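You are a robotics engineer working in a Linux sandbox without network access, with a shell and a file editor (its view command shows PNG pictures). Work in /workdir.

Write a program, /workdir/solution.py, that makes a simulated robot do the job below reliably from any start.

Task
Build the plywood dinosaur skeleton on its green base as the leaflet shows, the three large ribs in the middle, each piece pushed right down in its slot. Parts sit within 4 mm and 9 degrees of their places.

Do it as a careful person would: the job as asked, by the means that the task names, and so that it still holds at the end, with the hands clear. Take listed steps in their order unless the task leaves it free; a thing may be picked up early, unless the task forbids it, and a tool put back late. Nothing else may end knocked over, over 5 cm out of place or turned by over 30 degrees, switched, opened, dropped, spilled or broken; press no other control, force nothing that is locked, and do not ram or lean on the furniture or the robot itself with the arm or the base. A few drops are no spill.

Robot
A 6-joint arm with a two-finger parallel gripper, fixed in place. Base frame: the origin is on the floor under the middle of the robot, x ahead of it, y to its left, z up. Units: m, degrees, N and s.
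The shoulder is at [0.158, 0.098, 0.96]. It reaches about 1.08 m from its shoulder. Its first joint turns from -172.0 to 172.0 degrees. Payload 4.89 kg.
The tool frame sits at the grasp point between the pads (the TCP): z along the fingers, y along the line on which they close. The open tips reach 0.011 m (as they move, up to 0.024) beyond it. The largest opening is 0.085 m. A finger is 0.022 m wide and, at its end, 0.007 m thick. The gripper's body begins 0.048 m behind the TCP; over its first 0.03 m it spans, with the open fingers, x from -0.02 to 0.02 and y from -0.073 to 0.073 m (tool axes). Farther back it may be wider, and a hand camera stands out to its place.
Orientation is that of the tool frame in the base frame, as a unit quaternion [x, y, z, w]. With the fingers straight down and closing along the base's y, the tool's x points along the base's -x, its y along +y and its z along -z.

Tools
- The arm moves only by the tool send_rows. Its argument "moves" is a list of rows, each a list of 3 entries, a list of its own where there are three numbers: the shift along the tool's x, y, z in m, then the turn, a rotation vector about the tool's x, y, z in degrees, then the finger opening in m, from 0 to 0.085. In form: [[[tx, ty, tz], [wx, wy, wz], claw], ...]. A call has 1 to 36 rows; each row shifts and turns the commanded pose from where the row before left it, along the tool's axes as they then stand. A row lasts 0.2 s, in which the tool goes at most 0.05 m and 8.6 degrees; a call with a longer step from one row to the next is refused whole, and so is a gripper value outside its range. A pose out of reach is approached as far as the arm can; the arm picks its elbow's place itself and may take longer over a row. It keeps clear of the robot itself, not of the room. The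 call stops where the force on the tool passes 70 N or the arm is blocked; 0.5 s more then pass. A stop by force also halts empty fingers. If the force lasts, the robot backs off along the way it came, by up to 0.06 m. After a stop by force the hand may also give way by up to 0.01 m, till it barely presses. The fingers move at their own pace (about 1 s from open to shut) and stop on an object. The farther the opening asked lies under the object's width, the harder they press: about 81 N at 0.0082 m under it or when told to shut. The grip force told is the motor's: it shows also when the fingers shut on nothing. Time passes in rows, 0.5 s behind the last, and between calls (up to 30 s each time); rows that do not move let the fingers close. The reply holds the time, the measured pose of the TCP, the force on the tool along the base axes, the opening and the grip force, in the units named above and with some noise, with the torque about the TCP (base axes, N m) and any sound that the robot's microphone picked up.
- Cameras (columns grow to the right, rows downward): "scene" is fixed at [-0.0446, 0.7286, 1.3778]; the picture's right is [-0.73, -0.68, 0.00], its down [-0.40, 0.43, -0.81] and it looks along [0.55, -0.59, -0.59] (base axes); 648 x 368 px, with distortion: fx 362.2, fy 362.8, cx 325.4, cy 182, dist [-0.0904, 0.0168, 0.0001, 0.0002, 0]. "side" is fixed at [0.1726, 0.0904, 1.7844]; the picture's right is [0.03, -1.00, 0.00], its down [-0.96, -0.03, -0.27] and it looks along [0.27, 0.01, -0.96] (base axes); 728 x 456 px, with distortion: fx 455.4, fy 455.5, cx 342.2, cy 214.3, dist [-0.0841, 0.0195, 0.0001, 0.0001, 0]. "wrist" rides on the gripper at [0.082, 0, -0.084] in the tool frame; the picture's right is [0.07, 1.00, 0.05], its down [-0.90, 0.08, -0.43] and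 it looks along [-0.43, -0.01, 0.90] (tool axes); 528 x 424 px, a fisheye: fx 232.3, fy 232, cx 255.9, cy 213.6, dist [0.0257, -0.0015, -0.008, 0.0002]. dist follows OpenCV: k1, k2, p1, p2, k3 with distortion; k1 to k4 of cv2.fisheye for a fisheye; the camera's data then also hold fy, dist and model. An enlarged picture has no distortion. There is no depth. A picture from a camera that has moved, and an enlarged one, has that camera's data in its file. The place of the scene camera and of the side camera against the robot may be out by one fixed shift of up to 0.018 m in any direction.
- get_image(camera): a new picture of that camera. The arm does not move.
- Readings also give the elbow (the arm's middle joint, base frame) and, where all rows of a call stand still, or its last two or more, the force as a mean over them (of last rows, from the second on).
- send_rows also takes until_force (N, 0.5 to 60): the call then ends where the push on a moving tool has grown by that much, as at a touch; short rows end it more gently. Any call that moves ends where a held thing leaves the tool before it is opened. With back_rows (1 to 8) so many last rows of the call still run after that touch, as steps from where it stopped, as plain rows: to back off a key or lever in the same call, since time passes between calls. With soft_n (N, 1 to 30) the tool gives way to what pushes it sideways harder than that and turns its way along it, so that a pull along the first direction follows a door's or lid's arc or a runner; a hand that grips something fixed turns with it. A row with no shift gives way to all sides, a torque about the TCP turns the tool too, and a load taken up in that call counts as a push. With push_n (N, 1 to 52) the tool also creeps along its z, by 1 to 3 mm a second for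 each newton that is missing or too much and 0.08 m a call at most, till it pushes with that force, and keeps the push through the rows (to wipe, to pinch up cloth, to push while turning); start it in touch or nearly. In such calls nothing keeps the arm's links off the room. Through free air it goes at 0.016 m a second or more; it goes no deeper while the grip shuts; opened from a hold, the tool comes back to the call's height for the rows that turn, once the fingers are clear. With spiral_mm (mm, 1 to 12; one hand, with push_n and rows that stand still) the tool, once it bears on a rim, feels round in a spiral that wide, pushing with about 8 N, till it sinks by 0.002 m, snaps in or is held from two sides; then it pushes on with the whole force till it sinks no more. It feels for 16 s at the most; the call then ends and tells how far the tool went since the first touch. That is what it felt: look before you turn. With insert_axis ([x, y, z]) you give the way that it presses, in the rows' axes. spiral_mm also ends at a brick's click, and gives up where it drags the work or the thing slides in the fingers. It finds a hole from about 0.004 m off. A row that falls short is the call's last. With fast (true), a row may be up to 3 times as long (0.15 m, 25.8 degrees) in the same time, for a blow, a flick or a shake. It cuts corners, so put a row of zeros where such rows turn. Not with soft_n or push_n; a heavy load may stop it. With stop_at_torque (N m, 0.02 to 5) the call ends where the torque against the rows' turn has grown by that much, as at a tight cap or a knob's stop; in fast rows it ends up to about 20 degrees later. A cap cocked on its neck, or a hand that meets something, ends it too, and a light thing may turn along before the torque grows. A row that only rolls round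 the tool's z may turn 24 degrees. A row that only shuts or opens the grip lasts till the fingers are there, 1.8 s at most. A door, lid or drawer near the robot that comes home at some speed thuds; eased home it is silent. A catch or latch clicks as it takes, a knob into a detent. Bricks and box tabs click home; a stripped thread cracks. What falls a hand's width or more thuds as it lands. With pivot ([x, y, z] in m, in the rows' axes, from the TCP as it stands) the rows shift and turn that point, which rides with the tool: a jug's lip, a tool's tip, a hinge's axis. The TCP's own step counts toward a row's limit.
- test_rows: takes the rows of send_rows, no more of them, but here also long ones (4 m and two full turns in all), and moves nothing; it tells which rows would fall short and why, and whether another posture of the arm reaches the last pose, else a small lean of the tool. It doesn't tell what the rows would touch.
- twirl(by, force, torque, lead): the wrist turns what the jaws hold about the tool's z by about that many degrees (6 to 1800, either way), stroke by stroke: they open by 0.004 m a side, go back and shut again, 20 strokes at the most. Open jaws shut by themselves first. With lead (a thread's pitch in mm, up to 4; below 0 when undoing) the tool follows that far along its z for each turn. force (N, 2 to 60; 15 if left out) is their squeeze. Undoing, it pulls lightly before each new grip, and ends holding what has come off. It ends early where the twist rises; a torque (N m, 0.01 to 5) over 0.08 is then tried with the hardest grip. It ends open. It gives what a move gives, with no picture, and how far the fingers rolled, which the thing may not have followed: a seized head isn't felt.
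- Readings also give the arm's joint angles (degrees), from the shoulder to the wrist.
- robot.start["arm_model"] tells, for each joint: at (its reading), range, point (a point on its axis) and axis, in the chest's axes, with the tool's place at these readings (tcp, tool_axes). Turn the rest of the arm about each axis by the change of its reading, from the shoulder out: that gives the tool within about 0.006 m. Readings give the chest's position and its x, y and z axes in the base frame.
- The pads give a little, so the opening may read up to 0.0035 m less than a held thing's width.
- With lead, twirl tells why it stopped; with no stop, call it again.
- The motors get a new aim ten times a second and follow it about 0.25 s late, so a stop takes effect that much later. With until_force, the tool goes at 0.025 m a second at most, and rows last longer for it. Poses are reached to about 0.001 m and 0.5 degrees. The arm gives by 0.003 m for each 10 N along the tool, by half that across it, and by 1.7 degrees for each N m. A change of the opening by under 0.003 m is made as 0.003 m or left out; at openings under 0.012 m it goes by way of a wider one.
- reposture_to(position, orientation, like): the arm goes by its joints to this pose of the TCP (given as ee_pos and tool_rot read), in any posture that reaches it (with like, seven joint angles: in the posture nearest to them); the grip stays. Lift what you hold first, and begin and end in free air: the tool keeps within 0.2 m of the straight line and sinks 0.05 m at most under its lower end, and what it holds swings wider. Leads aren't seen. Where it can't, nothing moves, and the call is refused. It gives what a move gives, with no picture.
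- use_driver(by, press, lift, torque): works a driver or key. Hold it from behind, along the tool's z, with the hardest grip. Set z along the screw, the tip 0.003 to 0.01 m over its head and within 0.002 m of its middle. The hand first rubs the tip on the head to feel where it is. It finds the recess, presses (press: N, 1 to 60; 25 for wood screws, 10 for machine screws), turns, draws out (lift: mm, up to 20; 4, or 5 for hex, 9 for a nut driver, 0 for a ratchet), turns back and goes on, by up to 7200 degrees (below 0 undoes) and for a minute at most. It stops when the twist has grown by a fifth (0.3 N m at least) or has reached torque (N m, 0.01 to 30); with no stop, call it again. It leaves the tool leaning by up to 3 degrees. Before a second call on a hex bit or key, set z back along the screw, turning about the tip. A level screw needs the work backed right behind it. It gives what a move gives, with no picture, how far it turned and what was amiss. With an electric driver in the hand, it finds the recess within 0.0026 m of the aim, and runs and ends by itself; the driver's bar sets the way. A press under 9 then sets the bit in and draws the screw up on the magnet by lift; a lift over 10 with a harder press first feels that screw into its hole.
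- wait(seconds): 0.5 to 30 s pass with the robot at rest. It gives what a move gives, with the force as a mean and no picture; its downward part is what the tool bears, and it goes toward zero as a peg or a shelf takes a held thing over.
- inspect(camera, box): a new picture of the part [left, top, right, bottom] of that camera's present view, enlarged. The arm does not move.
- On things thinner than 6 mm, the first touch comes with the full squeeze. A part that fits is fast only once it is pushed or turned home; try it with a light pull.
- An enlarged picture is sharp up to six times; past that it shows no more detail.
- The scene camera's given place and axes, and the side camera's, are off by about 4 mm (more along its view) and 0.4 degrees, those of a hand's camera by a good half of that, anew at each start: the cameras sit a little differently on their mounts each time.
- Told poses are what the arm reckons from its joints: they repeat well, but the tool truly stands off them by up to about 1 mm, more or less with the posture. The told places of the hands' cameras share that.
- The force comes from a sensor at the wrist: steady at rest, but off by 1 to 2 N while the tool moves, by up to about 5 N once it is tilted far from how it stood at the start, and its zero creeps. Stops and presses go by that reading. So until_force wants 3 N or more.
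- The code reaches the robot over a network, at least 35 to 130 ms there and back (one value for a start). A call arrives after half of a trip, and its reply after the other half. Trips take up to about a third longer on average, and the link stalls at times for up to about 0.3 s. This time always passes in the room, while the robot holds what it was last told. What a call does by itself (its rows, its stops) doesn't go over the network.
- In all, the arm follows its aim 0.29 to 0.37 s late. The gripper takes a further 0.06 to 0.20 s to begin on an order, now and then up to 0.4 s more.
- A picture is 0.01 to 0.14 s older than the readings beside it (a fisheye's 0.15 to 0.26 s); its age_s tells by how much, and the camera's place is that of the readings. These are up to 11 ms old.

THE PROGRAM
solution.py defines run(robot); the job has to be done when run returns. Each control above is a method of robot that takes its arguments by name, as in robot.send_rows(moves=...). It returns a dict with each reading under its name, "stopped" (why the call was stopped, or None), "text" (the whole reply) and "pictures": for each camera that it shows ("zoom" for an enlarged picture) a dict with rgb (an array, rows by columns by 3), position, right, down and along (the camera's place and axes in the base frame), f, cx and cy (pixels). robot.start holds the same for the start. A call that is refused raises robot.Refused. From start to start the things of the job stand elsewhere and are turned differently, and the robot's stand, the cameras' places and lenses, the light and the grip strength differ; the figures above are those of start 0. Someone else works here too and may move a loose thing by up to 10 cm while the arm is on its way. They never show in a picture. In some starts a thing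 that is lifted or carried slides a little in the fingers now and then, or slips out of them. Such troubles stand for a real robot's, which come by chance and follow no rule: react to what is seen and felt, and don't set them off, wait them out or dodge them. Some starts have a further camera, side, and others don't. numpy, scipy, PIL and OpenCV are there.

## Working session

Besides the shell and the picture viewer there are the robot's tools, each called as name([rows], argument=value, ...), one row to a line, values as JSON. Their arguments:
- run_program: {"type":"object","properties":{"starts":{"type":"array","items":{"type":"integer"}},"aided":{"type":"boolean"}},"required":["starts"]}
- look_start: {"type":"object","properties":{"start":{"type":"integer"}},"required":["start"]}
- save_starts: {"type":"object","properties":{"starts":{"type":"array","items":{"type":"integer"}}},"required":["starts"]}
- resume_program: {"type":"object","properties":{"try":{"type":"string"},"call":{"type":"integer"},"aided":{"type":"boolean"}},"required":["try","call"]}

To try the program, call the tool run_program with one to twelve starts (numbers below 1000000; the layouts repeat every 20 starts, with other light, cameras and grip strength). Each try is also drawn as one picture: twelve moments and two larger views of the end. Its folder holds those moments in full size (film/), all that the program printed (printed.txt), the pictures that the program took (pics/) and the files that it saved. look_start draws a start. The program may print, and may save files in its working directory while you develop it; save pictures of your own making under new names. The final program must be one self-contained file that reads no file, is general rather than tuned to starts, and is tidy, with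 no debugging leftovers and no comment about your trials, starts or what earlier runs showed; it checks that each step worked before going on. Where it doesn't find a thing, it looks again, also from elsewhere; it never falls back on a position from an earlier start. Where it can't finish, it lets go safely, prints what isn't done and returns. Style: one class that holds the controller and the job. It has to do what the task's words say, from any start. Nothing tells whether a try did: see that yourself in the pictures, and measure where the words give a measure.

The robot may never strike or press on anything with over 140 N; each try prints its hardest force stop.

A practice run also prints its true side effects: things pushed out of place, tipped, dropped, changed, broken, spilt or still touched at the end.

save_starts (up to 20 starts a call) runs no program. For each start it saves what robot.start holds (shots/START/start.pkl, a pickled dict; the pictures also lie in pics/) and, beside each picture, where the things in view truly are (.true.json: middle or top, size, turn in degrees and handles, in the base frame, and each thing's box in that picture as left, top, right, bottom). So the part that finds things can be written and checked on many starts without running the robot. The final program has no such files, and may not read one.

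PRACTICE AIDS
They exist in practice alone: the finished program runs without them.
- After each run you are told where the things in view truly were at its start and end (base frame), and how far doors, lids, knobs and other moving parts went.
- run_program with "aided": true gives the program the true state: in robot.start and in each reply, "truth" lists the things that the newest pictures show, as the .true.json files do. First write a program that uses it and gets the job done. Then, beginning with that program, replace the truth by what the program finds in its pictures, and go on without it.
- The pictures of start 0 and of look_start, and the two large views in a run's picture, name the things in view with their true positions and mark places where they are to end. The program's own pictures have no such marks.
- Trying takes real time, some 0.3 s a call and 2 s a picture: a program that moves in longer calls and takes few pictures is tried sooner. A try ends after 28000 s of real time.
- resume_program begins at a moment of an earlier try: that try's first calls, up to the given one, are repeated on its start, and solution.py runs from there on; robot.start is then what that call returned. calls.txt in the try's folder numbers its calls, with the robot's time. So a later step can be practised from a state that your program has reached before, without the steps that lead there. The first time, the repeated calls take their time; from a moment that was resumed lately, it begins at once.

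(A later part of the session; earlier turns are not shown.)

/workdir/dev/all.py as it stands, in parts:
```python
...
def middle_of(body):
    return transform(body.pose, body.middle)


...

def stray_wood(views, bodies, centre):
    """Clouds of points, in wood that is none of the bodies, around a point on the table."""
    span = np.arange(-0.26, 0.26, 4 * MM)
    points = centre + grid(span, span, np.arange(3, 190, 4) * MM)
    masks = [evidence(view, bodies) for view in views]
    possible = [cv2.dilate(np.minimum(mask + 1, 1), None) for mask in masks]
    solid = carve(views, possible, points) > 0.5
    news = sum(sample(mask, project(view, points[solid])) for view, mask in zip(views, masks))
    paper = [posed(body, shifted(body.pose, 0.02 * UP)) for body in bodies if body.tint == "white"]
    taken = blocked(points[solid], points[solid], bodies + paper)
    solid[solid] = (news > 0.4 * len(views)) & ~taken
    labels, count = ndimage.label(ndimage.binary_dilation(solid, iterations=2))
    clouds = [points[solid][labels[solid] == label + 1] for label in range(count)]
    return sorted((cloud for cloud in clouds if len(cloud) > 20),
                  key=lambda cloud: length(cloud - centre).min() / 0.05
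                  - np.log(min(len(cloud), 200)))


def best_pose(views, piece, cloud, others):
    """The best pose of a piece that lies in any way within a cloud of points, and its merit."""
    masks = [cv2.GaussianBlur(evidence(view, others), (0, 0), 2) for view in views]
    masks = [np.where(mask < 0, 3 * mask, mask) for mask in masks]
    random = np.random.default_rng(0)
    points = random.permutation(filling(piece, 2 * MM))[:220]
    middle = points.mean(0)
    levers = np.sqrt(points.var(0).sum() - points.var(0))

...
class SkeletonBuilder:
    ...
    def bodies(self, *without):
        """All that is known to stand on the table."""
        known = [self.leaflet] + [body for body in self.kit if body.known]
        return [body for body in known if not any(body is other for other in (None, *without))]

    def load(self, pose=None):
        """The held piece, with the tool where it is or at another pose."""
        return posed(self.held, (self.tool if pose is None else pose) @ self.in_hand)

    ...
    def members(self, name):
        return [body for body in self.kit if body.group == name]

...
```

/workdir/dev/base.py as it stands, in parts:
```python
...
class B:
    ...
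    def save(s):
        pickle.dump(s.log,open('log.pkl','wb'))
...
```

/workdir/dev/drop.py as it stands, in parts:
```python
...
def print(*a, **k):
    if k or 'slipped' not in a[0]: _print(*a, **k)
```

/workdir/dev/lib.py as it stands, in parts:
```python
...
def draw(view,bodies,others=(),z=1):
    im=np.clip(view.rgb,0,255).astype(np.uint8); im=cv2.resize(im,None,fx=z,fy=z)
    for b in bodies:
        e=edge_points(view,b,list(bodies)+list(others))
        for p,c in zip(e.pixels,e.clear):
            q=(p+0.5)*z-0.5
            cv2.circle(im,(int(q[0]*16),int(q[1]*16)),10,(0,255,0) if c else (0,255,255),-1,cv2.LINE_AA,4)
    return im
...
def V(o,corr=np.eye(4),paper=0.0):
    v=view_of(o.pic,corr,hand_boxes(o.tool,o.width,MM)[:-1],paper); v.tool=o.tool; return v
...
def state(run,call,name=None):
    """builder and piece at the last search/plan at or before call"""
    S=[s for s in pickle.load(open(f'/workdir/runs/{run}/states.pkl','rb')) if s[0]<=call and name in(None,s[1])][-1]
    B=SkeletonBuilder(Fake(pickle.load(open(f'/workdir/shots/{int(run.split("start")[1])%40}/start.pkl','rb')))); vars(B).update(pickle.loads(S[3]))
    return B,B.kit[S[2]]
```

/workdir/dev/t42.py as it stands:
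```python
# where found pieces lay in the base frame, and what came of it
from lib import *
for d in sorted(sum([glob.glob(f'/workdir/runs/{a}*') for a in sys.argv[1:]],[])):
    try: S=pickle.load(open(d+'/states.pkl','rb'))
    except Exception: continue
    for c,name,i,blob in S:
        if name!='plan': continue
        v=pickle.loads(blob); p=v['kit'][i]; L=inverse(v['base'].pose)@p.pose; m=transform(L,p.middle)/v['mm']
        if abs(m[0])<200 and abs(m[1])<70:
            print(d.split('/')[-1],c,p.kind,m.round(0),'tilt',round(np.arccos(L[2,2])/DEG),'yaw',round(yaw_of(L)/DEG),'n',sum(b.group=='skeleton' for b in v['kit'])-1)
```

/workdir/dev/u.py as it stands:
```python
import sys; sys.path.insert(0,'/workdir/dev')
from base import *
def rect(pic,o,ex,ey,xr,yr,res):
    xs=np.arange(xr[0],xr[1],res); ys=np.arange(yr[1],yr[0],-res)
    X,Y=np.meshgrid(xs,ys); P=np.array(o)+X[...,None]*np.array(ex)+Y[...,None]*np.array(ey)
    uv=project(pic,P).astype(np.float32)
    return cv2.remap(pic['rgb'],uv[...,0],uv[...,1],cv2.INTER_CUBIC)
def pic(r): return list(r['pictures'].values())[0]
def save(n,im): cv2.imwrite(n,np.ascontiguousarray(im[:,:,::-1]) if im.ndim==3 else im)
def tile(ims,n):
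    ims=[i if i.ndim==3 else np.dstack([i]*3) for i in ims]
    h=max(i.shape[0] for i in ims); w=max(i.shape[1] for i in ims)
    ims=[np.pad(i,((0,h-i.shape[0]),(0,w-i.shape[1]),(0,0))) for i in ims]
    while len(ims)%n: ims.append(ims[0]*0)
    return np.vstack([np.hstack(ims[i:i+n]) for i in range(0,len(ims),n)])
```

run_program(starts=[2,10,11,18], aided=true)

```text
start 2: the program ran to its end; ended at 1374 s after 751 calls; force stops 0; side effects: dn rib3 was dropped, not set down; picture: runs/039_start2/film.png
truly, at the start (base frame, m): small leg frame middle [0.257, 0.614, 0.795], turned 135.0 degrees; large leg frame middle [0.297, 0.654, 0.8], turned 135.0 degrees; large rib middle [0.647, 0.156, 0.789], turned 118.0 degrees; large rib middle [0.689, 0.076, 0.789], turned 118.0 degrees; large rib middle [0.718, 0.142, 0.789], turned 118.0 degrees; small rib middle [0.597, 0.13, 0.78], turned 118.0 degrees; small rib middle [0.639, 0.049, 0.78], turned 118.0 degrees; tail bone middle [0.539, 0.118, 0.764], turned 118.0 degrees; tail bone middle [0.568, 0.063, 0.764], turned 118.0 degrees; tail bone middle [0.597, 0.008, 0.764], turned 118.0 degrees; neck frill middle [0.217, 0.574, 0.781], turned 135.0 degrees; horn piece middle [0.218, 0.493, 0.77], turned 135.0 degrees; dinosaur skull middle [0.092, 0.523, 0.76], turned 134.0 degrees; dinosaur backbone middle [0.347, 0.246, 0.786], turned -61.0 degrees; skeleton base middle [0.439, 0.359, 0.745], turned -67.0 degrees; leaflet middle [0.621, 0.518, 0.879], turned -52.0 degrees
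truly, at the end (base frame, m): small leg frame middle [0.401, 0.423, 0.794], turned -158.0 degrees; large leg frame middle [0.447, 0.307, 0.799], turned -158.0 degrees; large rib middle [0.287, 0.429, 0.784], turned 135.0 degrees; large rib middle [0.607, 0.269, 0.784], turned 105.0 degrees; large rib middle [0.257, 0.379, 0.784], turned 135.0 degrees; small rib middle [0.43, 0.327, 0.756], turned 80.0 degrees; small rib middle [0.639, 0.049, 0.78], turned 118.0 degrees; tail bone middle [0.539, 0.118, 0.764], turned 118.0 degrees; tail bone middle [0.568, 0.063, 0.764], turned 118.0 degrees; tail bone middle [0.597, 0.008, 0.764], turned 118.0 degrees; neck frill middle [0.217, 0.574, 0.781], turned 135.0 degrees; horn piece middle [0.218, 0.493, 0.77], turned 135.0 degrees; dinosaur skull middle [0.092, 0.523, 0.76], turned 134.0 degrees; dinosaur backbone middle [0.424, 0.364, 0.824], turned -68.0 degrees; skeleton base middle [0.424, 0.365, 0.745], turned -68.0 degrees; backbone holder middle [0.347, 0.247, 0.777], turned -61.0 degrees
Stopped: the small rib cannot be reached where it lies. Not put in: large rib, large rib, large rib, small rib, small rib, tail bone, tail bone, tail bone, neck frill, skull, horn piece.

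start 10: the program ran to its end; ended at 2126 s after 1509 calls; force stops 0; side effects: none; picture: runs/039_start10/film.png
truly, at the start (base frame, m): small leg frame middle [0.105, 0.695, 0.803], turned 155.0 degrees; large leg frame middle [0.129, 0.746, 0.808], turned 155.0 degrees; large rib middle [0.584, 0.36, 0.798], turned 140.0 degrees; large rib middle [0.653, 0.302, 0.798], turned 140.0 degrees; large rib middle [0.655, 0.374, 0.798], turned 140.0 degrees; small rib middle [0.548, 0.317, 0.788], turned 140.0 degrees; small rib middle [0.617, 0.259, 0.788], turned 140.0 degrees; tail bone middle [0.499, 0.285, 0.773], turned 140.0 degrees; tail bone middle [0.546, 0.245, 0.773], turned 140.0 degrees; tail bone middle [0.593, 0.205, 0.773], turned 140.0 degrees; neck frill middle [0.081, 0.644, 0.79], turned 155.0 degrees; horn piece middle [0.109, 0.568, 0.779], turned 155.0 degrees; dinosaur skull middle [0.264, 0.821, 0.769], turned -150.0 degrees; dinosaur backbone middle [0.283, 0.388, 0.794], turned -34.0 degrees; backbone holder middle [0.282, 0.388, 0.785], turned -34.0 degrees; skeleton base middle [0.369, 0.516, 0.754], turned -60.0 degrees
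truly, at the end (base frame, m): small leg frame middle [0.34, 0.57, 0.802], turned 31.0 degrees; large leg frame middle [0.404, 0.463, 0.807], turned -149.0 degrees; large rib middle [0.361, 0.534, 0.839], turned -149.0 degrees; large rib middle [0.372, 0.516, 0.842], turned 32.0 degrees; large rib middle [0.383, 0.499, 0.843], turned -149.0 degrees; small rib middle [0.351, 0.552, 0.844], turned 31.0 degrees; small rib middle [0.394, 0.481, 0.851], turned 31.0 degrees; tail bone middle [0.418, 0.441, 0.849], turned 31.0 degrees; tail bone middle [0.429, 0.422, 0.838], turned 31.0 degrees; tail bone middle [0.441, 0.402, 0.827], turned 31.0 degrees; neck frill middle [0.328, 0.591, 0.857], turned 31.0 degrees; horn piece middle [0.304, 0.63, 0.875], turned -149.0 degrees; dinosaur skull middle [0.3, 0.637, 0.847], turned -59.0 degrees; dinosaur backbone middle [0.373, 0.516, 0.832], turned -59.0 degrees; skeleton base middle [0.372, 0.516, 0.754], turned -59.0 degrees; leaflet middle [0.525, 0.688, 0.884], turned -40.0 degrees

start 11: the program ran to its end; ended at 1317 s after 1160 calls; force stops 0; side effects: none; picture: runs/039_start11/film.png
truly, at the start (base frame, m): small leg frame middle [0.482, 0.555, 0.79], turned 117.0 degrees; large leg frame middle [0.532, 0.579, 0.795], turned 117.0 degrees; large rib middle [0.68, -0.091, 0.784], turned 90.0 degrees; large rib middle [0.679, -0.18, 0.784], turned 90.0 degrees; large rib middle [0.735, -0.136, 0.784], turned 90.0 degrees; small rib middle [0.624, -0.091, 0.775], turned 90.0 degrees; small rib middle [0.624, -0.18, 0.775], turned 90.0 degrees; tail bone middle [0.568, -0.074, 0.76], turned 90.0 degrees; tail bone middle [0.568, -0.135, 0.76], turned 90.0 degrees; tail bone middle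 [0.568, -0.196, 0.76], turned 90.0 degrees; neck frill middle [0.432, 0.53, 0.776], turned 117.0 degrees; horn piece middle [0.408, 0.453, 0.766], turned 117.0 degrees; dinosaur skull middle [0.285, 0.416, 0.756], turned -37.0 degrees; dinosaur backbone middle [0.393, 0.113, 0.781], turned -68.0 degrees; rib holder middle [0.652, -0.136, 0.741], turned -90.0 degrees; leaflet middle [0.735, 0.232, 0.862], turned -66.0 degrees
truly, at the end (base frame, m): small leg frame middle [0.511, 0.192, 0.751], turned 4.0 degrees; large leg frame middle [0.52, 0.128, 0.794], turned -171.0 degrees; large rib middle [0.394, 0.405, 0.746], turned 78.0 degrees; large rib middle [0.679, -0.18, 0.784], turned 90.0 degrees; large rib middle [0.735, -0.136, 0.784], turned 90.0 degrees; small rib middle [0.624, -0.091, 0.775], turned 90.0 degrees; small rib middle [0.624, -0.18, 0.775], turned 90.0 degrees; tail bone middle [0.568, -0.074, 0.76], turned 90.0 degrees; tail bone middle [0.568, -0.135, 0.76], turned 90.0 degrees; tail bone middle [0.568, -0.196, 0.76], turned 90.0 degrees; neck frill middle [0.432, 0.53, 0.776], turned 117.0 degrees; horn piece middle [0.408, 0.455, 0.766], turned 117.0 degrees; dinosaur skull middle [0.257, 0.355, 0.742], turned 0.0 degrees; dinosaur backbone middle [0.34, 0.344, 0.743], turned 34.0 degrees; backbone holder middle [0.4, 0.089, 0.772], turned -70.0 degrees; skeleton base middle [0.51, 0.188, 0.741], turned -81.0 degrees
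Stopped: the large rib was not found. Not put in: large rib, large rib, large rib, small rib, small rib, tail bone, tail bone, tail bone, neck frill, skull, horn piece.

start 18: the program ran to its end; ended at 1163 s after 600 calls; force stops 0; side effects: none; picture: runs/039_start18/film.png
truly, at the start (base frame, m): small leg frame middle [0.386, 0.712, 0.794], turned 125.0 degrees; large leg frame middle [0.433, 0.744, 0.799], turned 125.0 degrees; large rib middle [0.768, 0.104, 0.788], turned 105.0 degrees; large rib middle [0.792, 0.015, 0.788], turned 105.0 degrees; large rib middle [0.836, 0.074, 0.788], turned 105.0 degrees; small rib middle [0.712, 0.09, 0.779], turned 105.0 degrees; small rib middle [0.736, 0.0, 0.779], turned 105.0 degrees; tail bone middle [0.652, 0.092, 0.763], turned 105.0 degrees; tail bone middle [0.668, 0.03, 0.763], turned 105.0 degrees; tail bone middle [0.684, -0.031, 0.763], turned 105.0 degrees; neck frill middle [0.338, 0.679, 0.78], turned 125.0 degrees; horn piece middle [0.324, 0.597, 0.769], turned 125.0 degrees; dinosaur skull middle [0.343, 0.434, 0.758], turned -172.0 degrees; dinosaur backbone middle [0.477, 0.244, 0.785], turned -57.0 degrees; backbone holder middle [0.476, 0.244, 0.776], turned -57.0 degrees; skeleton base middle [0.545, 0.37, 0.743], turned -64.0 degrees
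truly, at the end (base frame, m): small leg frame middle [0.518, 0.427, 0.793], turned -154.0 degrees; large leg frame middle [0.574, 0.313, 0.798], turned 26.0 degrees; large rib middle [0.536, 0.39, 0.83], turned -154.0 degrees; large rib middle [0.546, 0.371, 0.833], turned 26.0 degrees; large rib middle [0.555, 0.352, 0.834], turned -154.0 degrees; small rib middle [0.549, 0.363, 0.857], turned -154.0 degrees; small rib middle [0.736, 0.0, 0.779], turned 105.0 degrees; tail bone middle [0.652, 0.092, 0.763], turned 105.0 degrees; tail bone middle [0.668, 0.03, 0.763], turned 105.0 degrees; tail bone middle [0.684, -0.031, 0.763], turned 105.0 degrees; neck frill middle [0.338, 0.679, 0.78], turned 125.0 degrees; horn piece middle [0.325, 0.597, 0.769], turned 125.0 degrees; dinosaur skull middle [0.341, 0.433, 0.758], turned -171.0 degrees; dinosaur backbone middle [0.546, 0.37, 0.823], turned -64.0 degrees; backbone holder middle [0.471, 0.241, 0.776], turned -60.0 degrees; skeleton base middle [0.546, 0.37, 0.743], turned -64.0 degrees
Stopped: the small rib was not found. Not put in: small rib, small rib, tail bone, tail bone, tail bone, neck frill, skull, horn piece.
```

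```bash
cd /workdir; python3 dev/rep.py 039 11 | grep "^ *4:" | grep -v "cloud\|poses\|fit backbone h" | cut -c1-170 | head -12;  python3 dev/rep.py 039 2 | grep "^ *7:" | grep -v "cloud\|poses\|fit backbone h" | cut -c1-170 | head -32; python3 dev/rep.py 039 18 | grep "^ *7:" | cut -c1-170 | head -12; cd dev; python3 t42.py 039 | cut -c1-90
```

```text
   4: DROPPED 16 164
   4: FOUND large rib 0.9361 <527.1 191.5 836.5 | 175.3 21.0 -24.3>
   4: plan flat w74 at[ 0 23] l24/30 f1.4 c22
   4: shut 0.0739 0.07414 [3.0, 0.9, 3.8] <-0.3 0.3 -1.0 | -0.1 -0.2 -0.1> lean 23.81 twist 103.9 -104.2
   4: way out [-6.0, -10.392, 0.0]
   4: held 0.1099
   4: truth [-0.426, -11.341, -6.625] 167 132.1
   4: in (0, 0) <1.2 0.0 -3.6 | -1.1 -0.2 -0.3> [4.0, -0.5, 4.6]
   4: fit base 4 0.4583 <0.2 -0.6 -0.0 | -0.0 -0.0 -0.2>
   4: fit base 4 0.4621 <0.2 -0.6 -0.0 | -0.0 0.0 -0.2>
   4: fit base 4 0.4583 <0.2 -0.6 -0.0 | -0.0 -0.0 -0.2>
   4: FOUND large rib 0.8023 <359.6 293.1 823.0 | -98.4 -138.4 -6.3>
   7: DROPPED 14 603
   7: FOUND small rib 0.8649 <464.2 353.9 791.2 | 147.3 18.1 -88.3>
   7: DIG large rib 621
   7: FOUND small rib 0.8832 <463.8 354.1 791.4 | 147.9 17.9 -87.5>
   7: DIG large rib 652
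   7: FOUND small rib 0.8533 <464.1 354.0 791.6 | 147.6 18.0 -87.8>
   7: DIG large rib 683
   7: truth [0.172, -2.79, -0.102] 2 1.472
   7: FOUND small rib 0.8753 <464.2 353.9 791.5 | 147.4 18.2 -88.0>
   7: DRAW [-4.341, -24.62, 0.0] <414.6 358.7 821.3 | 160.4 0.0 81.7> 54
   7: FOUND small rib 0.8929 <479.2 317.4 755.7 | -72.8 -63.6 63.6>
   7: DRAW [4.341, 24.62, 0.0] <399.4 313.2 778.3 | -76.4 132.4 -48.2> 40
   7: fit base 4 0.07312 <2.5 0.9 -0.0 | -0.0 0.0 0.0>
   7: fit base 4 0.9563 <11.8 11.2 0.0 | -0.0 -0.0 -1.9>
   7: FOUND small rib 0.8536 <465.2 321.0 755.9 | -74.1 -62.0 61.5>
   7: DROPPED 17 522
   7: cloud 96 [0.633, 0.467, 0.804]
   7: poses small rib 0.532 [0.36, 0.442, 0.428, 0.457, 0.514, 0.42, 0.418, 0.41, 0.442, 0.419, 0.467, 0.473]
   7: cloud 96 [0.636, 0.467, 0.81]
   7: poses small rib 0.5452 [0.514, 0.389, 0.363, 0.419, 0.416, 0.363, 0.457, 0.33, 0.418, 0.506, 0.436, 0.391]
   7: fit backbone holder 3 0.6769 <-0.4 -0.1 0.0 | -0.0 -0.0 -0.6>
   7: fit backbone holder 3 0.6591 <-0.4 -0.1 -0.0 | -0.0 -0.0 -0.7>
   7: fit backbone holder 3 0.6769 <-0.4 -0.1 0.0 | -0.0 -0.0 -0.6>
   7: cloud 10378 [0.033, 0.922, 0.764]
   7: poses small rib 2.693 [0.18, 0.207, 0.191, 0.188, 0.177, 0.157, 0.218, 0.188, 0.175, 0.204, 0.176, 0.225]
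   7: cloud 101 [0.161, 0.935, 0.745]
   7: poses small rib 0 [0.5, 0.252, 0.176, 0.186, 0.228, 0.199, 0.199, 0.164, 0.235, 0.231, 0.274, 0.316]
039_start10 56 small leg frame [77. -1. 71.] tilt 0 yaw 93 n 0
039_start10 93 large leg frame [-102.   -1.   18.] tilt 90 yaw -79 n 1
039_start10 225 large rib [22. -0. 99.] tilt 0 yaw 90 n 3
039_start10 275 large rib [-118.  -39.   19.] tilt 90 yaw -79 n 4
039_start10 638 small rib [-15.  -3.  39.] tilt 118 yaw -78 n 6
039_start10 640 large rib [-22.  -0. 103.] tilt 0 yaw -90 n 5
039_start10 671 small rib [-15.  -3.  39.] tilt 118 yaw -78 n 5
039_start10 1194 tail bone [-119.    2.   38.] tilt 57 yaw -91 n 8
039_start10 1287 tail bone [-146.    0.   92.] tilt 44 yaw -90 n 10
039_start10 1325 neck frill [ 92.   0. 118.] tilt 0 yaw -90 n 11
039_start10 1362 skull [164.   0. 118.] tilt 20 yaw 1 n 12
039_start10 1400 horn piece [166.  10.   3.] tilt 90 yaw -175 n 13
039_start11 56 small leg frame [66. -0. 60.] tilt 0 yaw -90 n 0
039_start11 93 large leg frame [-129.    9.   18.] tilt 104 yaw 81 n 1
039_start11 140 backbone [-1. -0. 91.] tilt 0 yaw 0 n 2
039_start11 176 large rib [-1. -6. 64.] tilt 164 yaw -85 n 3
039_start18 56 small leg frame [ 33. -11.  19.] tilt 90 yaw -81 n 0
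039_start18 95 large leg frame [-66.  -0.  65.] tilt 0 yaw 90 n 1
039_start18 264 large rib [22.  0. 99.] tilt 0 yaw -90 n 3
039_start18 301 large rib [ -0.  -0. 102.] tilt 0 yaw -90 n 4
039_start2 56 small leg frame [11. -3. 19.] tilt 90 yaw -88 n 0
039_start2 204 backbone [-27.  67.  17.] tilt 111 yaw 6 n 2
039_start2 404 large rib [22. -0. 98.] tilt 0 yaw -90 n 3
039_start2 440 large rib [-32.  21.  47.] tilt 123 yaw -88 n 4
039_start2 579 large rib [-22.  -0. 102.] tilt 0 yaw -90 n 5
039_start2 621 small rib [-10.  11.  39.] tilt 118 yaw -100 n 6
039_start2 623 large rib [-22.  -0. 103.] tilt 0 yaw -90 n 5
039_start2 652 small rib [-10.  11.  39.] tilt 119 yaw -100 n 5
039_start2 654 large rib [  0.   0. 102.] tilt 0 yaw 90 n 4
039_start2 683 small rib [-10.  11.  39.] tilt 119 yaw -100 n 4
039_start2 685 large rib [22.  0. 99.] tilt 0 yaw -90 n 3
039_start2 714 small rib [-10.  11.  39.] tilt 118 yaw -100 n 3
039_start2 733 small rib [-38.  11.  19.] tilt 90 yaw -31 n 3
039_start2 751 small rib [-40.   9.  19.] tilt 91 yaw -32 n 3
```

```bash
cd /workdir/dev; cat > t47.py <<'EOF'
from lib import *
import lib,re
run='039_start18'; B,p=state(run,523,'search'); L,out=load(run)
vs=[V(o,B.correction,B.paper) for o in out if 522<o.call<530][:3]
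save('a.png',tile([draw(v,B.members('skeleton')[:1]) for v in vs],3))
c=np.append(middle_of(p)[:2],B.site[2,3])
src=open('all.py').read(); a=src.index('def stray_wood'); b=src.index('def best_pose')
exec(src[a:b].replace('> 20','> 0'))
for cl in stray_wood(vs,B.bodies(),c)[:8]: print(len(cl),cl.mean(0).round(3))
EOF
python3 t47.py
```

```text
96 [0.633 0.467 0.804]
13 [0.574 0.528 0.767]
7 [0.58  0.369 0.86 ]
2 [0.545 0.365 0.892]
1 [0.687 0.385 0.786]
```

View /workdir/dev/a.png

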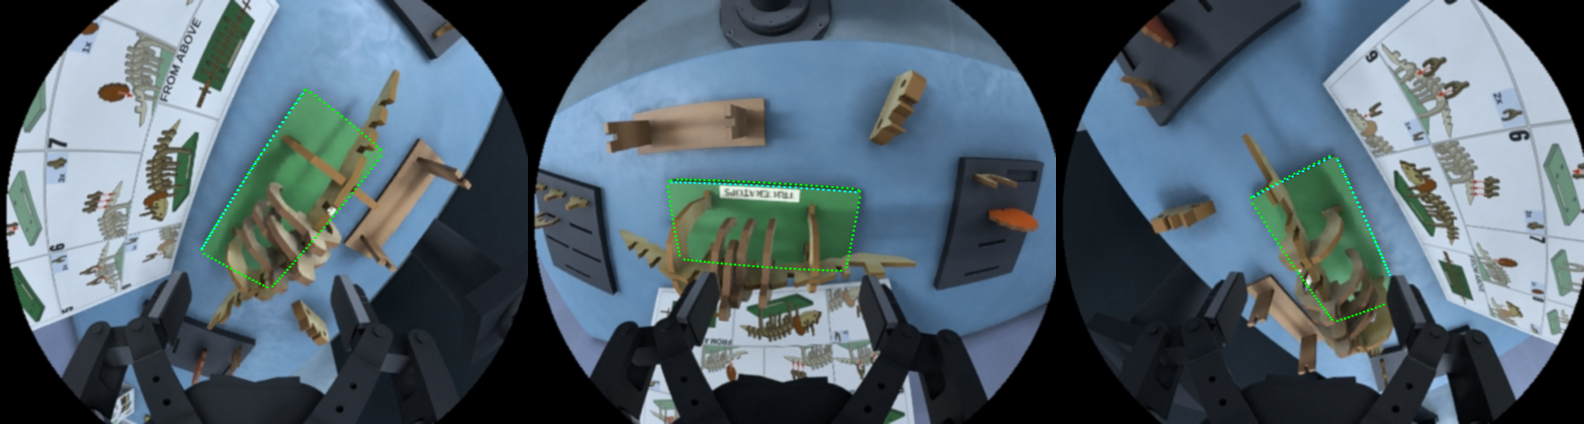

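```bash
cd /workdir && ls && ls src dev | head -100 && wc -l src/*.py && cat dev/final.py && cat dev/mk.sh
```

```text
__pycache__
dev
pics
runs
shots
solution.py
src
start0
dev:
a.png
all.py
b.png
base.py
cases
d_search.bak
drop.py
drop2.py
e1.py
e2.py
e3.py
e4.py
ed.py
faceon.pkl
final.py
holders.py
inhand.pkl
leaf.png
lib.py
logwrap.py
m_scene.png
m_side.png
m_wrist.png
mk.sh
mkcases.py
moved.py
parts.png
prof.out
rep.py
res.py
setres.sh
sizes.py
src_v033
src_v1
stats.py
survey.pkl
t1.py
t10.py
t11.py
t12.py
t13.py
t14.py
t15.py
t16.py
t2.py
t20.py
t21.py
t22.py
t23.py
t24.py
t25.py
t26.py
t27.py
t28.py
t29.py
t3.py
t30.py
t31.py
t32.py
t33.py
t4.py
t40.py
t41.py
t42.py
t43.py
t44.py
t45.py
t46.py
t47.py
t5.py
t6.py
t7.py
t8.py
t9.py
tab.py
u.py
v1.py
v2.py
v3.py
v4.py
x1.py
x2.py

src:
a_head.py
b_kit.py
c_vision.py
d_search.py
e_grips.py
m_control.py
n_find.py
p_job.py
   34 src/a_head.py
   89 src/b_kit.py
  409 src/c_vision.py
  228 src/d_search.py
  184 src/e_grips.py
  216 src/m_control.py
  216 src/n_find.py
  387 src/p_job.py
 1763 total
#!/usr/bin/env python3
"""Builds the final solution.py (no dev lines)."""
import glob,re,ast
src=''.join(open(f).read() for f in sorted(glob.glob('/workdir/src/[a-z]_*.py')))
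out=[]
for l in src.split('\n'):
    if re.search(r'\b(dbg|tr)\(',l) or l.rstrip().endswith('# dev'): continue
    out.append(l)
s='\n'.join(out)
ast.parse(s)
open('/workdir/solution.py','w').write(s)
for i,l in enumerate(out,1):
    if len(l)>100: print('long',i,len(l))
print(len(out),'lines')
#!/bin/bash
# mk.sh [extra files]: builds a dev solution.py with logging
cd /workdir; cat src/[a-z]_*.py "$@" dev/logwrap.py > solution.py; python3 -m py_compile solution.py
```

```bash
cd /workdir && python3 dev/final.py && wc -l solution.py && sed -n 1,520p solution.py
```

```text
1736 lines
1735 solution.py
"""Builds the plywood dinosaur skeleton on its green base, in the leaflet's order.

Every piece of the kit is a flat outline with a thickness. These outlines are fitted to the
edges in the hand camera's pictures: in the holder before a piece is gripped, in the fingers
before it is put in, and in the skeleton afterwards.
"""
from contextlib import suppress
from itertools import islice, product
from types import SimpleNamespace

import cv2
import numpy as np
from scipy import fft, ndimage
from scipy.spatial import cKDTree
from scipy.spatial.transform import Rotation

MM = 0.001
DEG = np.pi / 180
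UP = np.array([0.0, 0.0, 1.0])
CUBE = np.array(list(product((False, True), repeat=3)))
OPEN = 0.085
APPROACH = 0.035
FOLDED_ARM = 0.175
MOST_LEAN = 57 * DEG

# How far a fit may move a thing: mm along x, y, z, then degrees about them.
ON_TABLE = (2, 2, 0.1, 0.02, 0.02, 1)
IN_HOLDER = (1, 1, 0.2, 1, 1, 1)
IN_SLOT = (0.5, 0.5, 3, 2, 2, 1)

# Where a slot is felt for, in mm along and across the piece from where it is seen.
PROBES = ((0, 0), (0, 0), (0, 1.2), (0, -1.2), (1.5, 0), (-1.5, 0), (0, 2.4), (0, -2.4),
          (2, 1.2), (2, -1.2), (-2, 1.2), (-2, -1.2), (4, 0), (-4, 0))

# The kit's drawing in mm, as pairs x, z. Its true size is measured by the camera.
# Symmetrical pieces are given by their right half.
HALF_OUTLINES = {
    "small leg frame": """0,77 13,75 21,57.5 22,23.3 15,15.3 15,11 20,11 20,2 21.6,0 32.5,0
        34.2,2.3 34.2,11 40,11 40,15.4 32.3,24.3 38.2,54.7 34.2,83.2 21.2,103.2 12.6,109 5.2,109
        3.25,106 3.25,95""",
    "large leg frame": """0,88.1 21.8,86 30,62.5 30.8,23.3 26.6,15.5 26.6,11 30.8,11 30.8,2.3 32.5,0
        43.5,0 45,2.2 45,11 51,11 51,15.4 45.1,24.2 51,60.5 47,94.2 32,114.1 12,120 5.2,120
        3.25,117 3.25,106""",
    "large rib": """3.25,62 3.25,51 5.2,48 10.7,48 12.9,57.8 24.8,54 30,38.5 30,19.6 24,0 32,0
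        40,18.5 40,43.3 28.8,65 7,80 7,94 4,97""",
    "small rib": """3.25,42 3.25,31 5.2,28 10.8,28 12.9,37.5 19.3,33.8 21.1,26.2 21.1,13.6 14.3,0
        23,0 31,12.8 31,29.7 22.4,45 7,60 7,74 4,77""",
    "tail bone": "3.25,14 3.25,3 5.2,0 12,0 13.1,8.1 21,14 21,20 9,26 6,41.1 3.1,44",
    "neck frill": """3.25,14 3.25,3 5.2,0 22,0 36,12 45.7,25 41,34.7 43.7,45.7 35.8,52.7 34.2,63.6
        24.4,66.7 19,76 8.6,74.3 0,80""",
    "horn piece": "9.5,11 9.5,3 11.6,0 17.8,0 20,17.2 24,34.8 22,57 19,57 14,35.2 8,22",
}
OUTLINES = {
    "skull": """-44,0 44,0 38,17.2 27,27 23.1,46.2 20,46.2 15,31 6.2,34.3 -0.8,45.1 -4,45.4
        -5.75,43 -5.75,36 -12.25,36 -12.25,43 -14,45.8 -36,47 -44,40""",
    "backbone": """-190,4 -188,0 -166,6 -147.5,14 -136.5,14 -124,26 -112.5,26 -100,35 -88,35
        -71.2,45 -69.25,48 -69.25,59 -62.75,59 -62.75,48 -60.8,45 -49.5,49 -38.5,49 -22,50 5.5,49
        16.5,46 27.5,46 38.5,41 49.5,41 60.8,34 62.75,37 62.75,48 69.25,48 69.25,37 71.2,34
        86.5,26 97.5,26 104,20 122,13 172,20 188,32 140,32 140,53 122,53 122,32 104,32 102,52
        97.2,54 95.25,51 95.25,40 88.75,40 88.75,51 86.8,54 71.5,62 60.5,62 49.2,69 47.25,66
        47.25,55 40.75,55 40.75,66 38.8,69 27.2,74 25.25,71 25.25,60 18.75,60 18.75,71 16.8,74
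        5.2,77 3.25,74 3.25,63 -3.25,63 -3.25,74 -5.2,77 -16.8,78 -18.75,75 -18.75,64 -25.25,64
        -25.25,75 -27.2,78 -38.8,77 -40.75,74 -40.75,63 -47.25,63 -47.25,74 -49.2,77 -60.5,73
        -71.5,73 -88.8,63 -90.75,60 -90.75,49 -97.25,49 -97.25,60 -99.2,63 -112.8,50 -114.75,47
        -114.75,38 -121.25,38 -121.25,47 -123.2,50 -136.8,38 -138.75,35 -138.75,26 -145.25,26
        -145.25,35 -147.2,38 -168,20""",
}

BASE = (250, 120, 16)
PLY, SKULL_THICKNESS = 6, 18.5

# How the kit is laid out: boxes of each holder (size, place, tint), then its pieces (kind, place).
HOLDERS = {
    "rib holder": (
        [((200, 230, 16), (0, 0, 0), "black")],
        [("large rib", (-48, 30, 6)), ("large rib", (48, 30, 6)), ("large rib", (0, 90, 6)),
         ("small rib", (-48, -30, 6)), ("small rib", (48, -30, 6)), ("tail bone", (-66, -90, 6)),
         ("tail bone", (0, -90, 6)), ("tail bone", (66, -90, 6))]),
    "leg holder": (
        [((200, 230, 16), (0, 0, 0), "black")],
        [("small leg frame", (0, 30, 6)), ("large leg frame", (0, 90, 6)),
         ("neck frill", (0, -30, 6)), ("horn piece", (62, -90, 6))]),
    "backbone holder": (
        [((180, 56, 8), (0, 0, 0), "wood"), ((6, 36, 75), (66, 0, 8), "wood"),
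         ((6, 36, 75), (-66, 0, 8), "wood")],
        [("backbone", (0, 0, 12))]),
    "table": ([], [("skull", (0, 0, 0))]),
}

# The leaflet's steps: the piece, its x and z on the base, and its turn in degrees.
STEPS = (
    ("small leg frame", 66, 5, 90),
    ("large leg frame", -66, 5, 90),
    ("backbone", 0, 52, 0),
    ("large rib", 22, 50, 90),
    ("large rib", 0, 53, 90),
    ("large rib", -22, 54, 90),
    ("small rib", 44, 65, 90),
    ("small rib", -44, 73, 90),
    ("tail bone", -94, 87, 90),
    ("tail bone", -118, 76, 90),
    ("tail bone", -142, 64, 90),
    ("neck frill", 92, 78, 90),
    ("skull", 149.8, 84, 0),
    ("horn piece", 140.8, 109, 90),
)

# For each piece: x, z of the finger tips on it, its width if it is taken by its edges and not
# by its faces, and how far it slides from the first possible touch down into its seat.
GRIPS = {
    "small leg frame": ((0, 83), None, 11),
    "large leg frame": ((0, 94), None, 11),
    "backbone": ((0, 51), None, 28),
    "large rib": ((0, 81.5), 14, 28),
    "small rib": ((0, 61.5), 14, 28),
    "tail bone": ((0, 12.5), 42, 28),
    "neck frill": ((0, 54), None, 28),
    "skull": ((-18, 15), None, 21),
    "horn piece": ((0, 26), 48, 22),
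}

# The leaflet's stand seen from its side, in widths of the leaflet.
LEAFLET = ((0, 0), (0.47, 0), (0.31, 0.64))

def frame(position=(0, 0, 0), yaw=0.0):
    """An upright pose, as a 4 x 4 matrix."""
    (x, y, z), cos, sin = position, np.cos(yaw), np.sin(yaw)
    return np.array([[cos, -sin, 0, x], [sin, cos, 0, y], [0, 0, 1, z], [0, 0, 0, 1]])


def nudge(step):
    """The pose for a shift followed by a rotation vector."""
    pose = np.eye(4)
    pose[:3, :3] = cv2.Rodrigues(np.array(step[3:6], float))[0]
    pose[:3, 3] = step[:3]
    return pose


def shifted(pose, shift):
    return frame(shift) @ pose


def about(point, step):
    """A nudge that turns about the given point."""
    return frame(point) @ nudge(step) @ frame(-np.asarray(point))


def transform(pose, points):
    return np.asarray(points) @ pose[:3, :3].T + pose[:3, 3]


def transform_each(poses, points):
    return points @ poses[:, :3, :3].transpose(0, 2, 1) + poses[:, None, :3, 3]


def nudges(point, steps):
    """A pose for each of many steps, all turning about the given point."""
    poses = np.tile(np.eye(4), (len(steps), 1, 1))
    poses[:, :3, :3] = Rotation.from_rotvec(steps[:, 3:]).as_matrix()
    poses[:, :3, 3] = steps[:, :3] + point - poses[:, :3, :3] @ point
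    return poses


def axes_at(position, x, z):
    pose = frame(position)
    pose[:3, :3] = np.array([x, np.cross(z, x), z]).T
    return pose


def inverse(pose):
    return np.linalg.inv(pose)


def yaw_of(pose):
    return np.arctan2(pose[1, 0], pose[0, 0])


def turn_between(first, second):
    """The rotation vector from one pose to another, in the first one's axes."""
    return Rotation.from_matrix(first[:3, :3].T @ second[:3, :3]).as_rotvec()


def length(vectors):
    return np.linalg.norm(vectors, axis=-1)


def unit(vectors):
    return vectors / np.maximum(length(vectors), 1e-12)[..., None]


def grid(*axes):
    return np.stack(np.meshgrid(*axes, indexing="ij"), -1)


def outline_of(kind):
    text = HALF_OUTLINES.get(kind) or OUTLINES[kind]
    points = np.array([pair.split(",") for pair in text.split()], float)
    if kind in HALF_OUTLINES:
        points = np.vstack([points, points[points[:, 0] > 0][::-1] * [-1, 1]])
    return points


def prism(outline, thickness, pose, tint=None):
    """A body with an anticlockwise outline in its x, z plane and a thickness along its y."""
    count = len(outline)
    corners = np.insert(outline, 1, 0, axis=1)
    following = np.roll(corners, -1, axis=0)
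    rims = unit(np.cross([0, 1, 0], following - corners))
    face = np.tile([0.0, 1.0, 0.0], (count, 1))
    half = face * thickness / 2
    body = SimpleNamespace(
        outline=outline, thickness=thickness, pose=pose, tint=tint,
        low=(corners - half).min(0), high=(corners + half).max(0),
        middle=(corners.min(0) + corners.max(0)) / 2,
        starts=np.vstack([corners + half, corners - half, corners - half]),
        ends=np.vstack([following + half, following - half, corners + half]),
        first_faces=np.vstack([face, -face, np.roll(rims, 1, axis=0)]),
        second_faces=np.vstack([rims, rims, rims]))
    if tint:
        body.skin = skin(body, {"wood": 3, "white": 12}.get(tint, 6) * MM)
    return body


def block(size, pose, tint=None):
    """A box that stands on its origin."""
    x, y, z = size
    return prism(np.array([[-x / 2, 0], [x / 2, 0], [x / 2, z], [-x / 2, z]]), y, pose, tint)


def changed(thing, **changes):
    return SimpleNamespace(**{**vars(thing), **changes})


def posed(thing, pose):
    return changed(thing, pose=pose)


def inside(outline, points):
    """Which points of the plane lie within an outline."""
    a, b = outline, np.roll(outline, -1, axis=0)
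    x, z = points[:, :1], points[:, 1:]
    spans = (a[:, 1] > z) != (b[:, 1] > z)
    slope = (b[:, 0] - a[:, 0]) / np.where(a[:, 1] == b[:, 1], 1, b[:, 1] - a[:, 1])
    return (spans & (x < a[:, 0] + (z - a[:, 1]) * slope)).sum(1) % 2 == 1


def cross2(a, b):
    return a[..., 0] * b[..., 1] - a[..., 1] * b[..., 0]


def blocked(starts, ends, bodies):
    """Which of the straight lines from starts to ends pass through one of the bodies."""
    hit = np.zeros(len(starts), bool)
    for body in bodies:
        back = inverse(body.pose)
        origin = transform(back, starts)
        way = transform(back, ends) - origin + 1e-12
        low, high = (body.low - origin) / way, (body.high - origin) / way
        enter = np.maximum(np.minimum(low, high).max(1), 0)
        leave = np.minimum(np.maximum(low, high).min(1), 1)
        near = np.flatnonzero((enter < leave) & ~hit)
        if body.outline is None:
            hit[near] = True
        elif len(near):
            first = (origin + way * enter[:, None])[near, ::2]
            span = (way * (leave - enter)[:, None])[near, None, ::2]
            sides = np.roll(body.outline, -1, axis=0) - body.outline
            gap = body.outline - first[:, None]
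            divisor = cross2(span, sides) + 1e-30
            s, t = cross2(gap, sides) / divisor, cross2(gap, span) / divisor
            crossing = ((s > 0) & (s < 1) & (t > 0) & (t < 1)).any(1)
            hit[near] = crossing | inside(body.outline, first)
    return hit


def view_of(picture, correction=np.eye(4), screens=(), paper=0.0):
    """A picture with its lens, its pose, the bodies that hide a part of it, and its tints."""
    pose = np.eye(4)
    axes = np.array([picture["right"], picture["down"], picture["along"]]).T
    pose[:3, :3] = Rotation.from_matrix(axes).as_matrix()
    pose[:3, 3] = picture["position"]
    rgb = cv2.GaussianBlur(np.asarray(picture["rgb"], np.float32), (0, 0), 0.7)
    red, green, blue = np.moveaxis(np.log(rgb + 10), 2, 0)
    light = (red + green + blue) / 3
    warmth = red - 0.35 * green - 0.65 * blue - paper
    return SimpleNamespace(
        rgb=rgb, pose=pose @ correction, screens=list(screens),
        tints={"wood": warmth, "white": light, "black": warmth - light,
               "green": np.minimum(green - (red + blue) / 2, 2 * (green - red))},
        focal=np.array([picture["f"], picture.get("fy", picture["f"])]),
        centre=np.array([picture["cx"], picture["cy"]]) - 0.5,
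        size=np.array(rgb.shape[1::-1]),
        dist=picture.get("dist"), fisheye=picture.get("model") == "fisheye")


def project(view, points, pose=None):
    """Pixels of points, seen from the view's own pose or from another one."""
    local = transform(inverse(view.pose if pose is None else pose), points)
    flat, depth, k = local[..., :2], local[..., 2:], view.dist
    if view.fisheye:
        radius = length(flat)[..., None] + 1e-12
        angle = np.minimum(np.arctan2(radius, depth), 1.5)
        flat = flat / radius * angle * np.polyval([k[3], k[2], k[1], k[0], 1], angle ** 2)
    else:
        flat = flat / np.maximum(depth, 1e-3)
        if k is not None:
            square = np.minimum((flat ** 2).sum(-1, keepdims=True), 2)
            flat = flat * np.polyval([k[4], k[1], k[0], 1], square)
    return flat * view.focal + view.centre


def rays_of(view, pixels):
    """The directions in which the view sees these pixels."""
    flat = (np.reshape(pixels, (-1, 1, 2)) - view.centre) / view.focal
    undistort = cv2.fisheye.undistortPoints if view.fisheye else cv2.undistortPoints
    local = np.insert(undistort(flat, np.eye(3), view.dist)[:, 0], 2, 1, axis=1)
    return unit(local) @ view.pose[:3, :3].T


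def in_picture(view, pixels, margin=2):
    within = ((pixels > margin) & (pixels < view.size - 1 - margin)).all(-1)
    if view.fisheye:
        within &= length(pixels - view.centre) < 0.48 * view.size[0] - margin
    return within


def sample(image, pixels):
    """The image's values at any array of pixels."""
    flat = np.asarray(pixels, np.float32).reshape(-1, 2)
    padded = np.pad(flat, ((0, 1024 - len(flat) % 1024), (0, 0))).reshape(-1, 1024, 2)
    values = cv2.remap(image, padded, None, cv2.INTER_LINEAR, borderMode=cv2.BORDER_REPLICATE)
    channels = image.shape[2:]
    return values.reshape(-1, *channels)[:len(flat)].reshape(pixels.shape[:-1] + channels)


def pixels_per_metre(view, body):
    middle = transform(body.pose, body.middle)
    return view.focal[0] / length(middle - view.pose[:3, 3])


def edge_points(view, body, bodies, spacing=5):
    """Points on the edges of a body that the view shows, with outward normals in the picture."""
    eye = view.pose[:3, 3]
    scale = pixels_per_metre(view, body)
    counts = np.maximum(length(body.ends - body.starts) * scale / spacing, 1).astype(int)
    edge = np.repeat(np.arange(len(counts)), counts)
    share = (np.arange(len(edge)) - (np.cumsum(counts) - counts)[edge] + 1) / (counts[edge] + 1)
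    along = (body.ends - body.starts)[edge]
    local = body.starts[edge] + share[:, None] * along
    first, second = body.first_faces[edge], body.second_faces[edge]
    sight = unit(transform(inverse(body.pose), eye) - local)
    facing = np.array([(first * sight).sum(1), (second * sight).sum(1)]) > 0
    outer = facing[0] != facing[1]
    keep = outer | (facing[0] & ((first * second).sum(1) < np.cos(14 * DEG)))
    local, along, outer = local[keep], unit(along[keep]), outer[keep]
    outward = unit(first + second)[keep]
    points = transform(body.pose, local)
    beside = transform(body.pose, local + 0.1 * MM * outward)
    pixels = project(view, points)
    stretch = project(view, transform(body.pose, local + 0.1 * MM * along)) - pixels
    normals = unit(stretch)[:, ::-1] * [1, -1]
    normals *= np.where((normals * (project(view, beside) - pixels)).sum(1) < 0, -1, 1)[:, None]
    seen = in_picture(view, pixels, 4) & (length(stretch) > 0.02 * MM * scale)
    seen[seen] = ~blocked(beside[seen], eye, bodies + view.screens)
    alike = [other for other in bodies if other.tint == body.tint]
    clear = outer & seen
    clear[clear] = ~blocked(beside[clear], 2 * beside[clear] - eye, alike)
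    return SimpleNamespace(local=local[seen], pixels=pixels[seen], normals=normals[seen],
                           clear=clear[seen], scale=scale)


def find_edges(image, pixels, normals, reach, least):
    """How far along each normal the image has an edge, and whether it has one at all.

    In an image of one channel, only an edge at which the value falls counts.
    """
    reach = int(np.ceil(reach))
    steps = np.arange(-reach - 2, reach + 3)
    line = pixels[:, None] + steps[:, None] * normals[:, None]
    across = normals[:, None, ::-1] * [1.3, -1.3]
    profile = sum(sample(image, line + side * across) for side in (-1, 0, 1)) / 3
    slope = profile[:, :-2] - profile[:, 2:]
    if image.ndim == 3:
        slope = length(slope)
    before, here, after = slope[:, :-2], slope[:, 1:-1], slope[:, 2:]
    peaks = (here >= before) & (here > after) & (here > least)
    merit = peaks * np.sqrt(np.abs(here)) * np.exp(-(steps[2:-2] / reach) ** 2)
    best = np.arange(len(pixels)), merit.argmax(1)
    bend = np.minimum(before[best] - 2 * here[best] + after[best], -1e-6)
    found = peaks[best]
    return found * (best[1] - reach + 0.5 * (before[best] - after[best]) / bend), found


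def match_edges(view, body, bodies, reach):
    """Pairs points on a body's edges with edges in the picture.

    From afar only the outer edges are used, by the body's colour; close by, all of them.
    """
    edges = edge_points(view, body, bodies)
    pixels, normals = edges.pixels, edges.normals
    span = max(reach * edges.scale, 2)
    if reach > 0.9 * MM:
        offsets, found = find_edges(view.tints[body.tint], pixels, normals, span, 0.07)
        found &= edges.clear
    else:
        offsets, found = find_edges(view.rgb, pixels, normals, span, 7)
        a, b = cKDTree(pixels).query_pairs(5, output_type="ndarray").T
        gap = np.abs(((pixels[a] - pixels[b]) * normals[a]).sum(1))
        crowded = (np.abs((normals[a] * normals[b]).sum(1)) > 0.9) & (gap > 0.7) & (gap < 3.5)
        found[a[crowded]] = found[b[crowded]] = False
    targets = pixels + offsets[:, None] * normals
    return edges.local[found], targets[found], normals[found], span


def fit(views, bodies, place, spread, others=(), reaches=(4, 2, 1, 0.6, 0.4)):
    """Least squares fit of bodies to the edges in the views.

    place(x) gives the poses of the bodies and of the cameras, spread tells how far from zero
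    each x may be, and reaches how far (mm) edges are sought in each round.
    """
    spread = np.asarray(spread, float)
    x = np.zeros(len(spread))
    for reach in reaches:
        poses, cameras = place(x * spread)
        now = [posed(body, pose) for body, pose in zip(bodies, poses)]
        matches = [(i, j, *match_edges(posed(view, cameras[i]), body, now + list(others),
                                       reach * MM))
                   for i, view in enumerate(views) for j, body in enumerate(now)]

        def misses(x):
            poses, cameras = place(x * spread)
            return np.concatenate([
                ((project(views[i], transform(poses[j], local), cameras[i]) - targets)
                 * normals).sum(1) for i, j, local, targets, normals, _ in matches])

        spans = np.concatenate([np.full(len(match[2]), match[5]) for match in matches])
        miss = misses(x)
        slopes = np.array([(misses(x + 1e-3 * step) - miss) / 1e-3 for step in np.eye(len(x))]).T
        for tighten in (0.7, 0.5, 0.35, 0.25, 0.2, 0.15):
            width = np.maximum(spans * tighten, 0.5)
            weighted = slopes.T / (1 + (miss / width) ** 2) ** 2
            x = x - np.linalg.solve(weighted @ slopes + np.eye(len(x)), weighted @ miss + x)
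            miss = misses(x)
    return x * spread


def agreement(views, bodies, others=(), doubt=10):
    """The share of the bodies' outer edges that the views show where the poses put them.

    It tends to a half where there are fewer edge points to check than doubt.
    """
    hits = []
    for view in views:
        for body in bodies:
            edges = edge_points(view, body, [*bodies, *others])
            span = 0.6 * MM * edges.scale + 1
            offsets, found = find_edges(view.tints[body.tint], edges.pixels, edges.normals,
                                        span, 0.06)
            hits.extend((found & (np.abs(offsets) < span))[edges.clear])
    return (np.sum(hits) + doubt / 2) / (len(hits) + doubt)


def green_patches(view):
    """Green things taken for the base, the likeliest first: the pose that its size suggests."""
    red, green, blue = np.moveaxis(np.log(cv2.GaussianBlur(view.rgb, (0, 0), 1) + 10), 2, 0)
    greenness = np.minimum(green - red - np.median(green - red) + 0.1,
                           green - blue - np.median(green - blue))
    mask = cv2.morphologyEx((greenness > 0.25).astype(np.uint8), cv2.MORPH_OPEN, np.ones((3, 3)))
    labels, count = ndimage.label(mask)
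    merits = ndimage.sum(greenness ** 2, labels, np.arange(1, count + 1))
    poses = []
    for index in np.argsort(-merits)[:3]:
        hull = cv2.convexHull(np.argwhere(labels == index + 1)[:, ::-1].astype(np.float32))
        rays = rays_of(view, hull)
        if len(hull) > 3 and rays[:, 2].max() < -0.1:
            (x, y), (a, b), angle = cv2.minAreaRect(np.float32(rays[:, :2] / -rays[:, 2:]))
            drop = np.sqrt(BASE[0] * BASE[1] / (a * b)) * MM
            poses.append(frame(view.pose[:3, 3] + drop * np.array([x, y, -1]),
                               (angle + 90 * (b > a)) * DEG))
    return poses


def meeting_point(lines):
    """The point nearest to lines that are each given by two points."""
    across = [np.eye(3) - np.outer(unit(b - a), unit(b - a)) for a, b in lines]
    return np.linalg.solve(sum(across), sum(m @ a for m, (a, _) in zip(across, lines)))


def corners_of(body, margin=0.0):
    return transform(body.pose, np.where(CUBE, body.high + margin, body.low - margin))


def lowest(bodies):
    return min(corners_of(body)[:, 2].min() for body in bodies)


def middle_of(body):
    return transform(body.pose, body.middle)


def is_near(body, pose, distance, angle):
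    return (length(middle_of(body) - transform(pose, body.middle)) < distance
            and length(turn_between(body.pose, pose)) < angle)


def tip_reach(opening):
    """How far the finger tips stand out beyond the TCP."""
    return np.interp(opening, [0, 0.02, 0.04, 0.06, 0.085], [23.7, 23.4, 21.7, 18.3, 11]) * MM


def backed_off(tool):
    """The pose from which the hand comes to a grip, and to which it leaves it."""
    return tool @ frame(-APPROACH * UP)


def boxes_at(pose, spans, margin=0.0):
    """Boxes that are given by their spans in mm along the axes of a pose."""
    return [SimpleNamespace(pose=pose, low=box[:, 0], high=box[:, 1], outline=None)
            for box in np.array(spans) * MM + [-margin, margin]]
```

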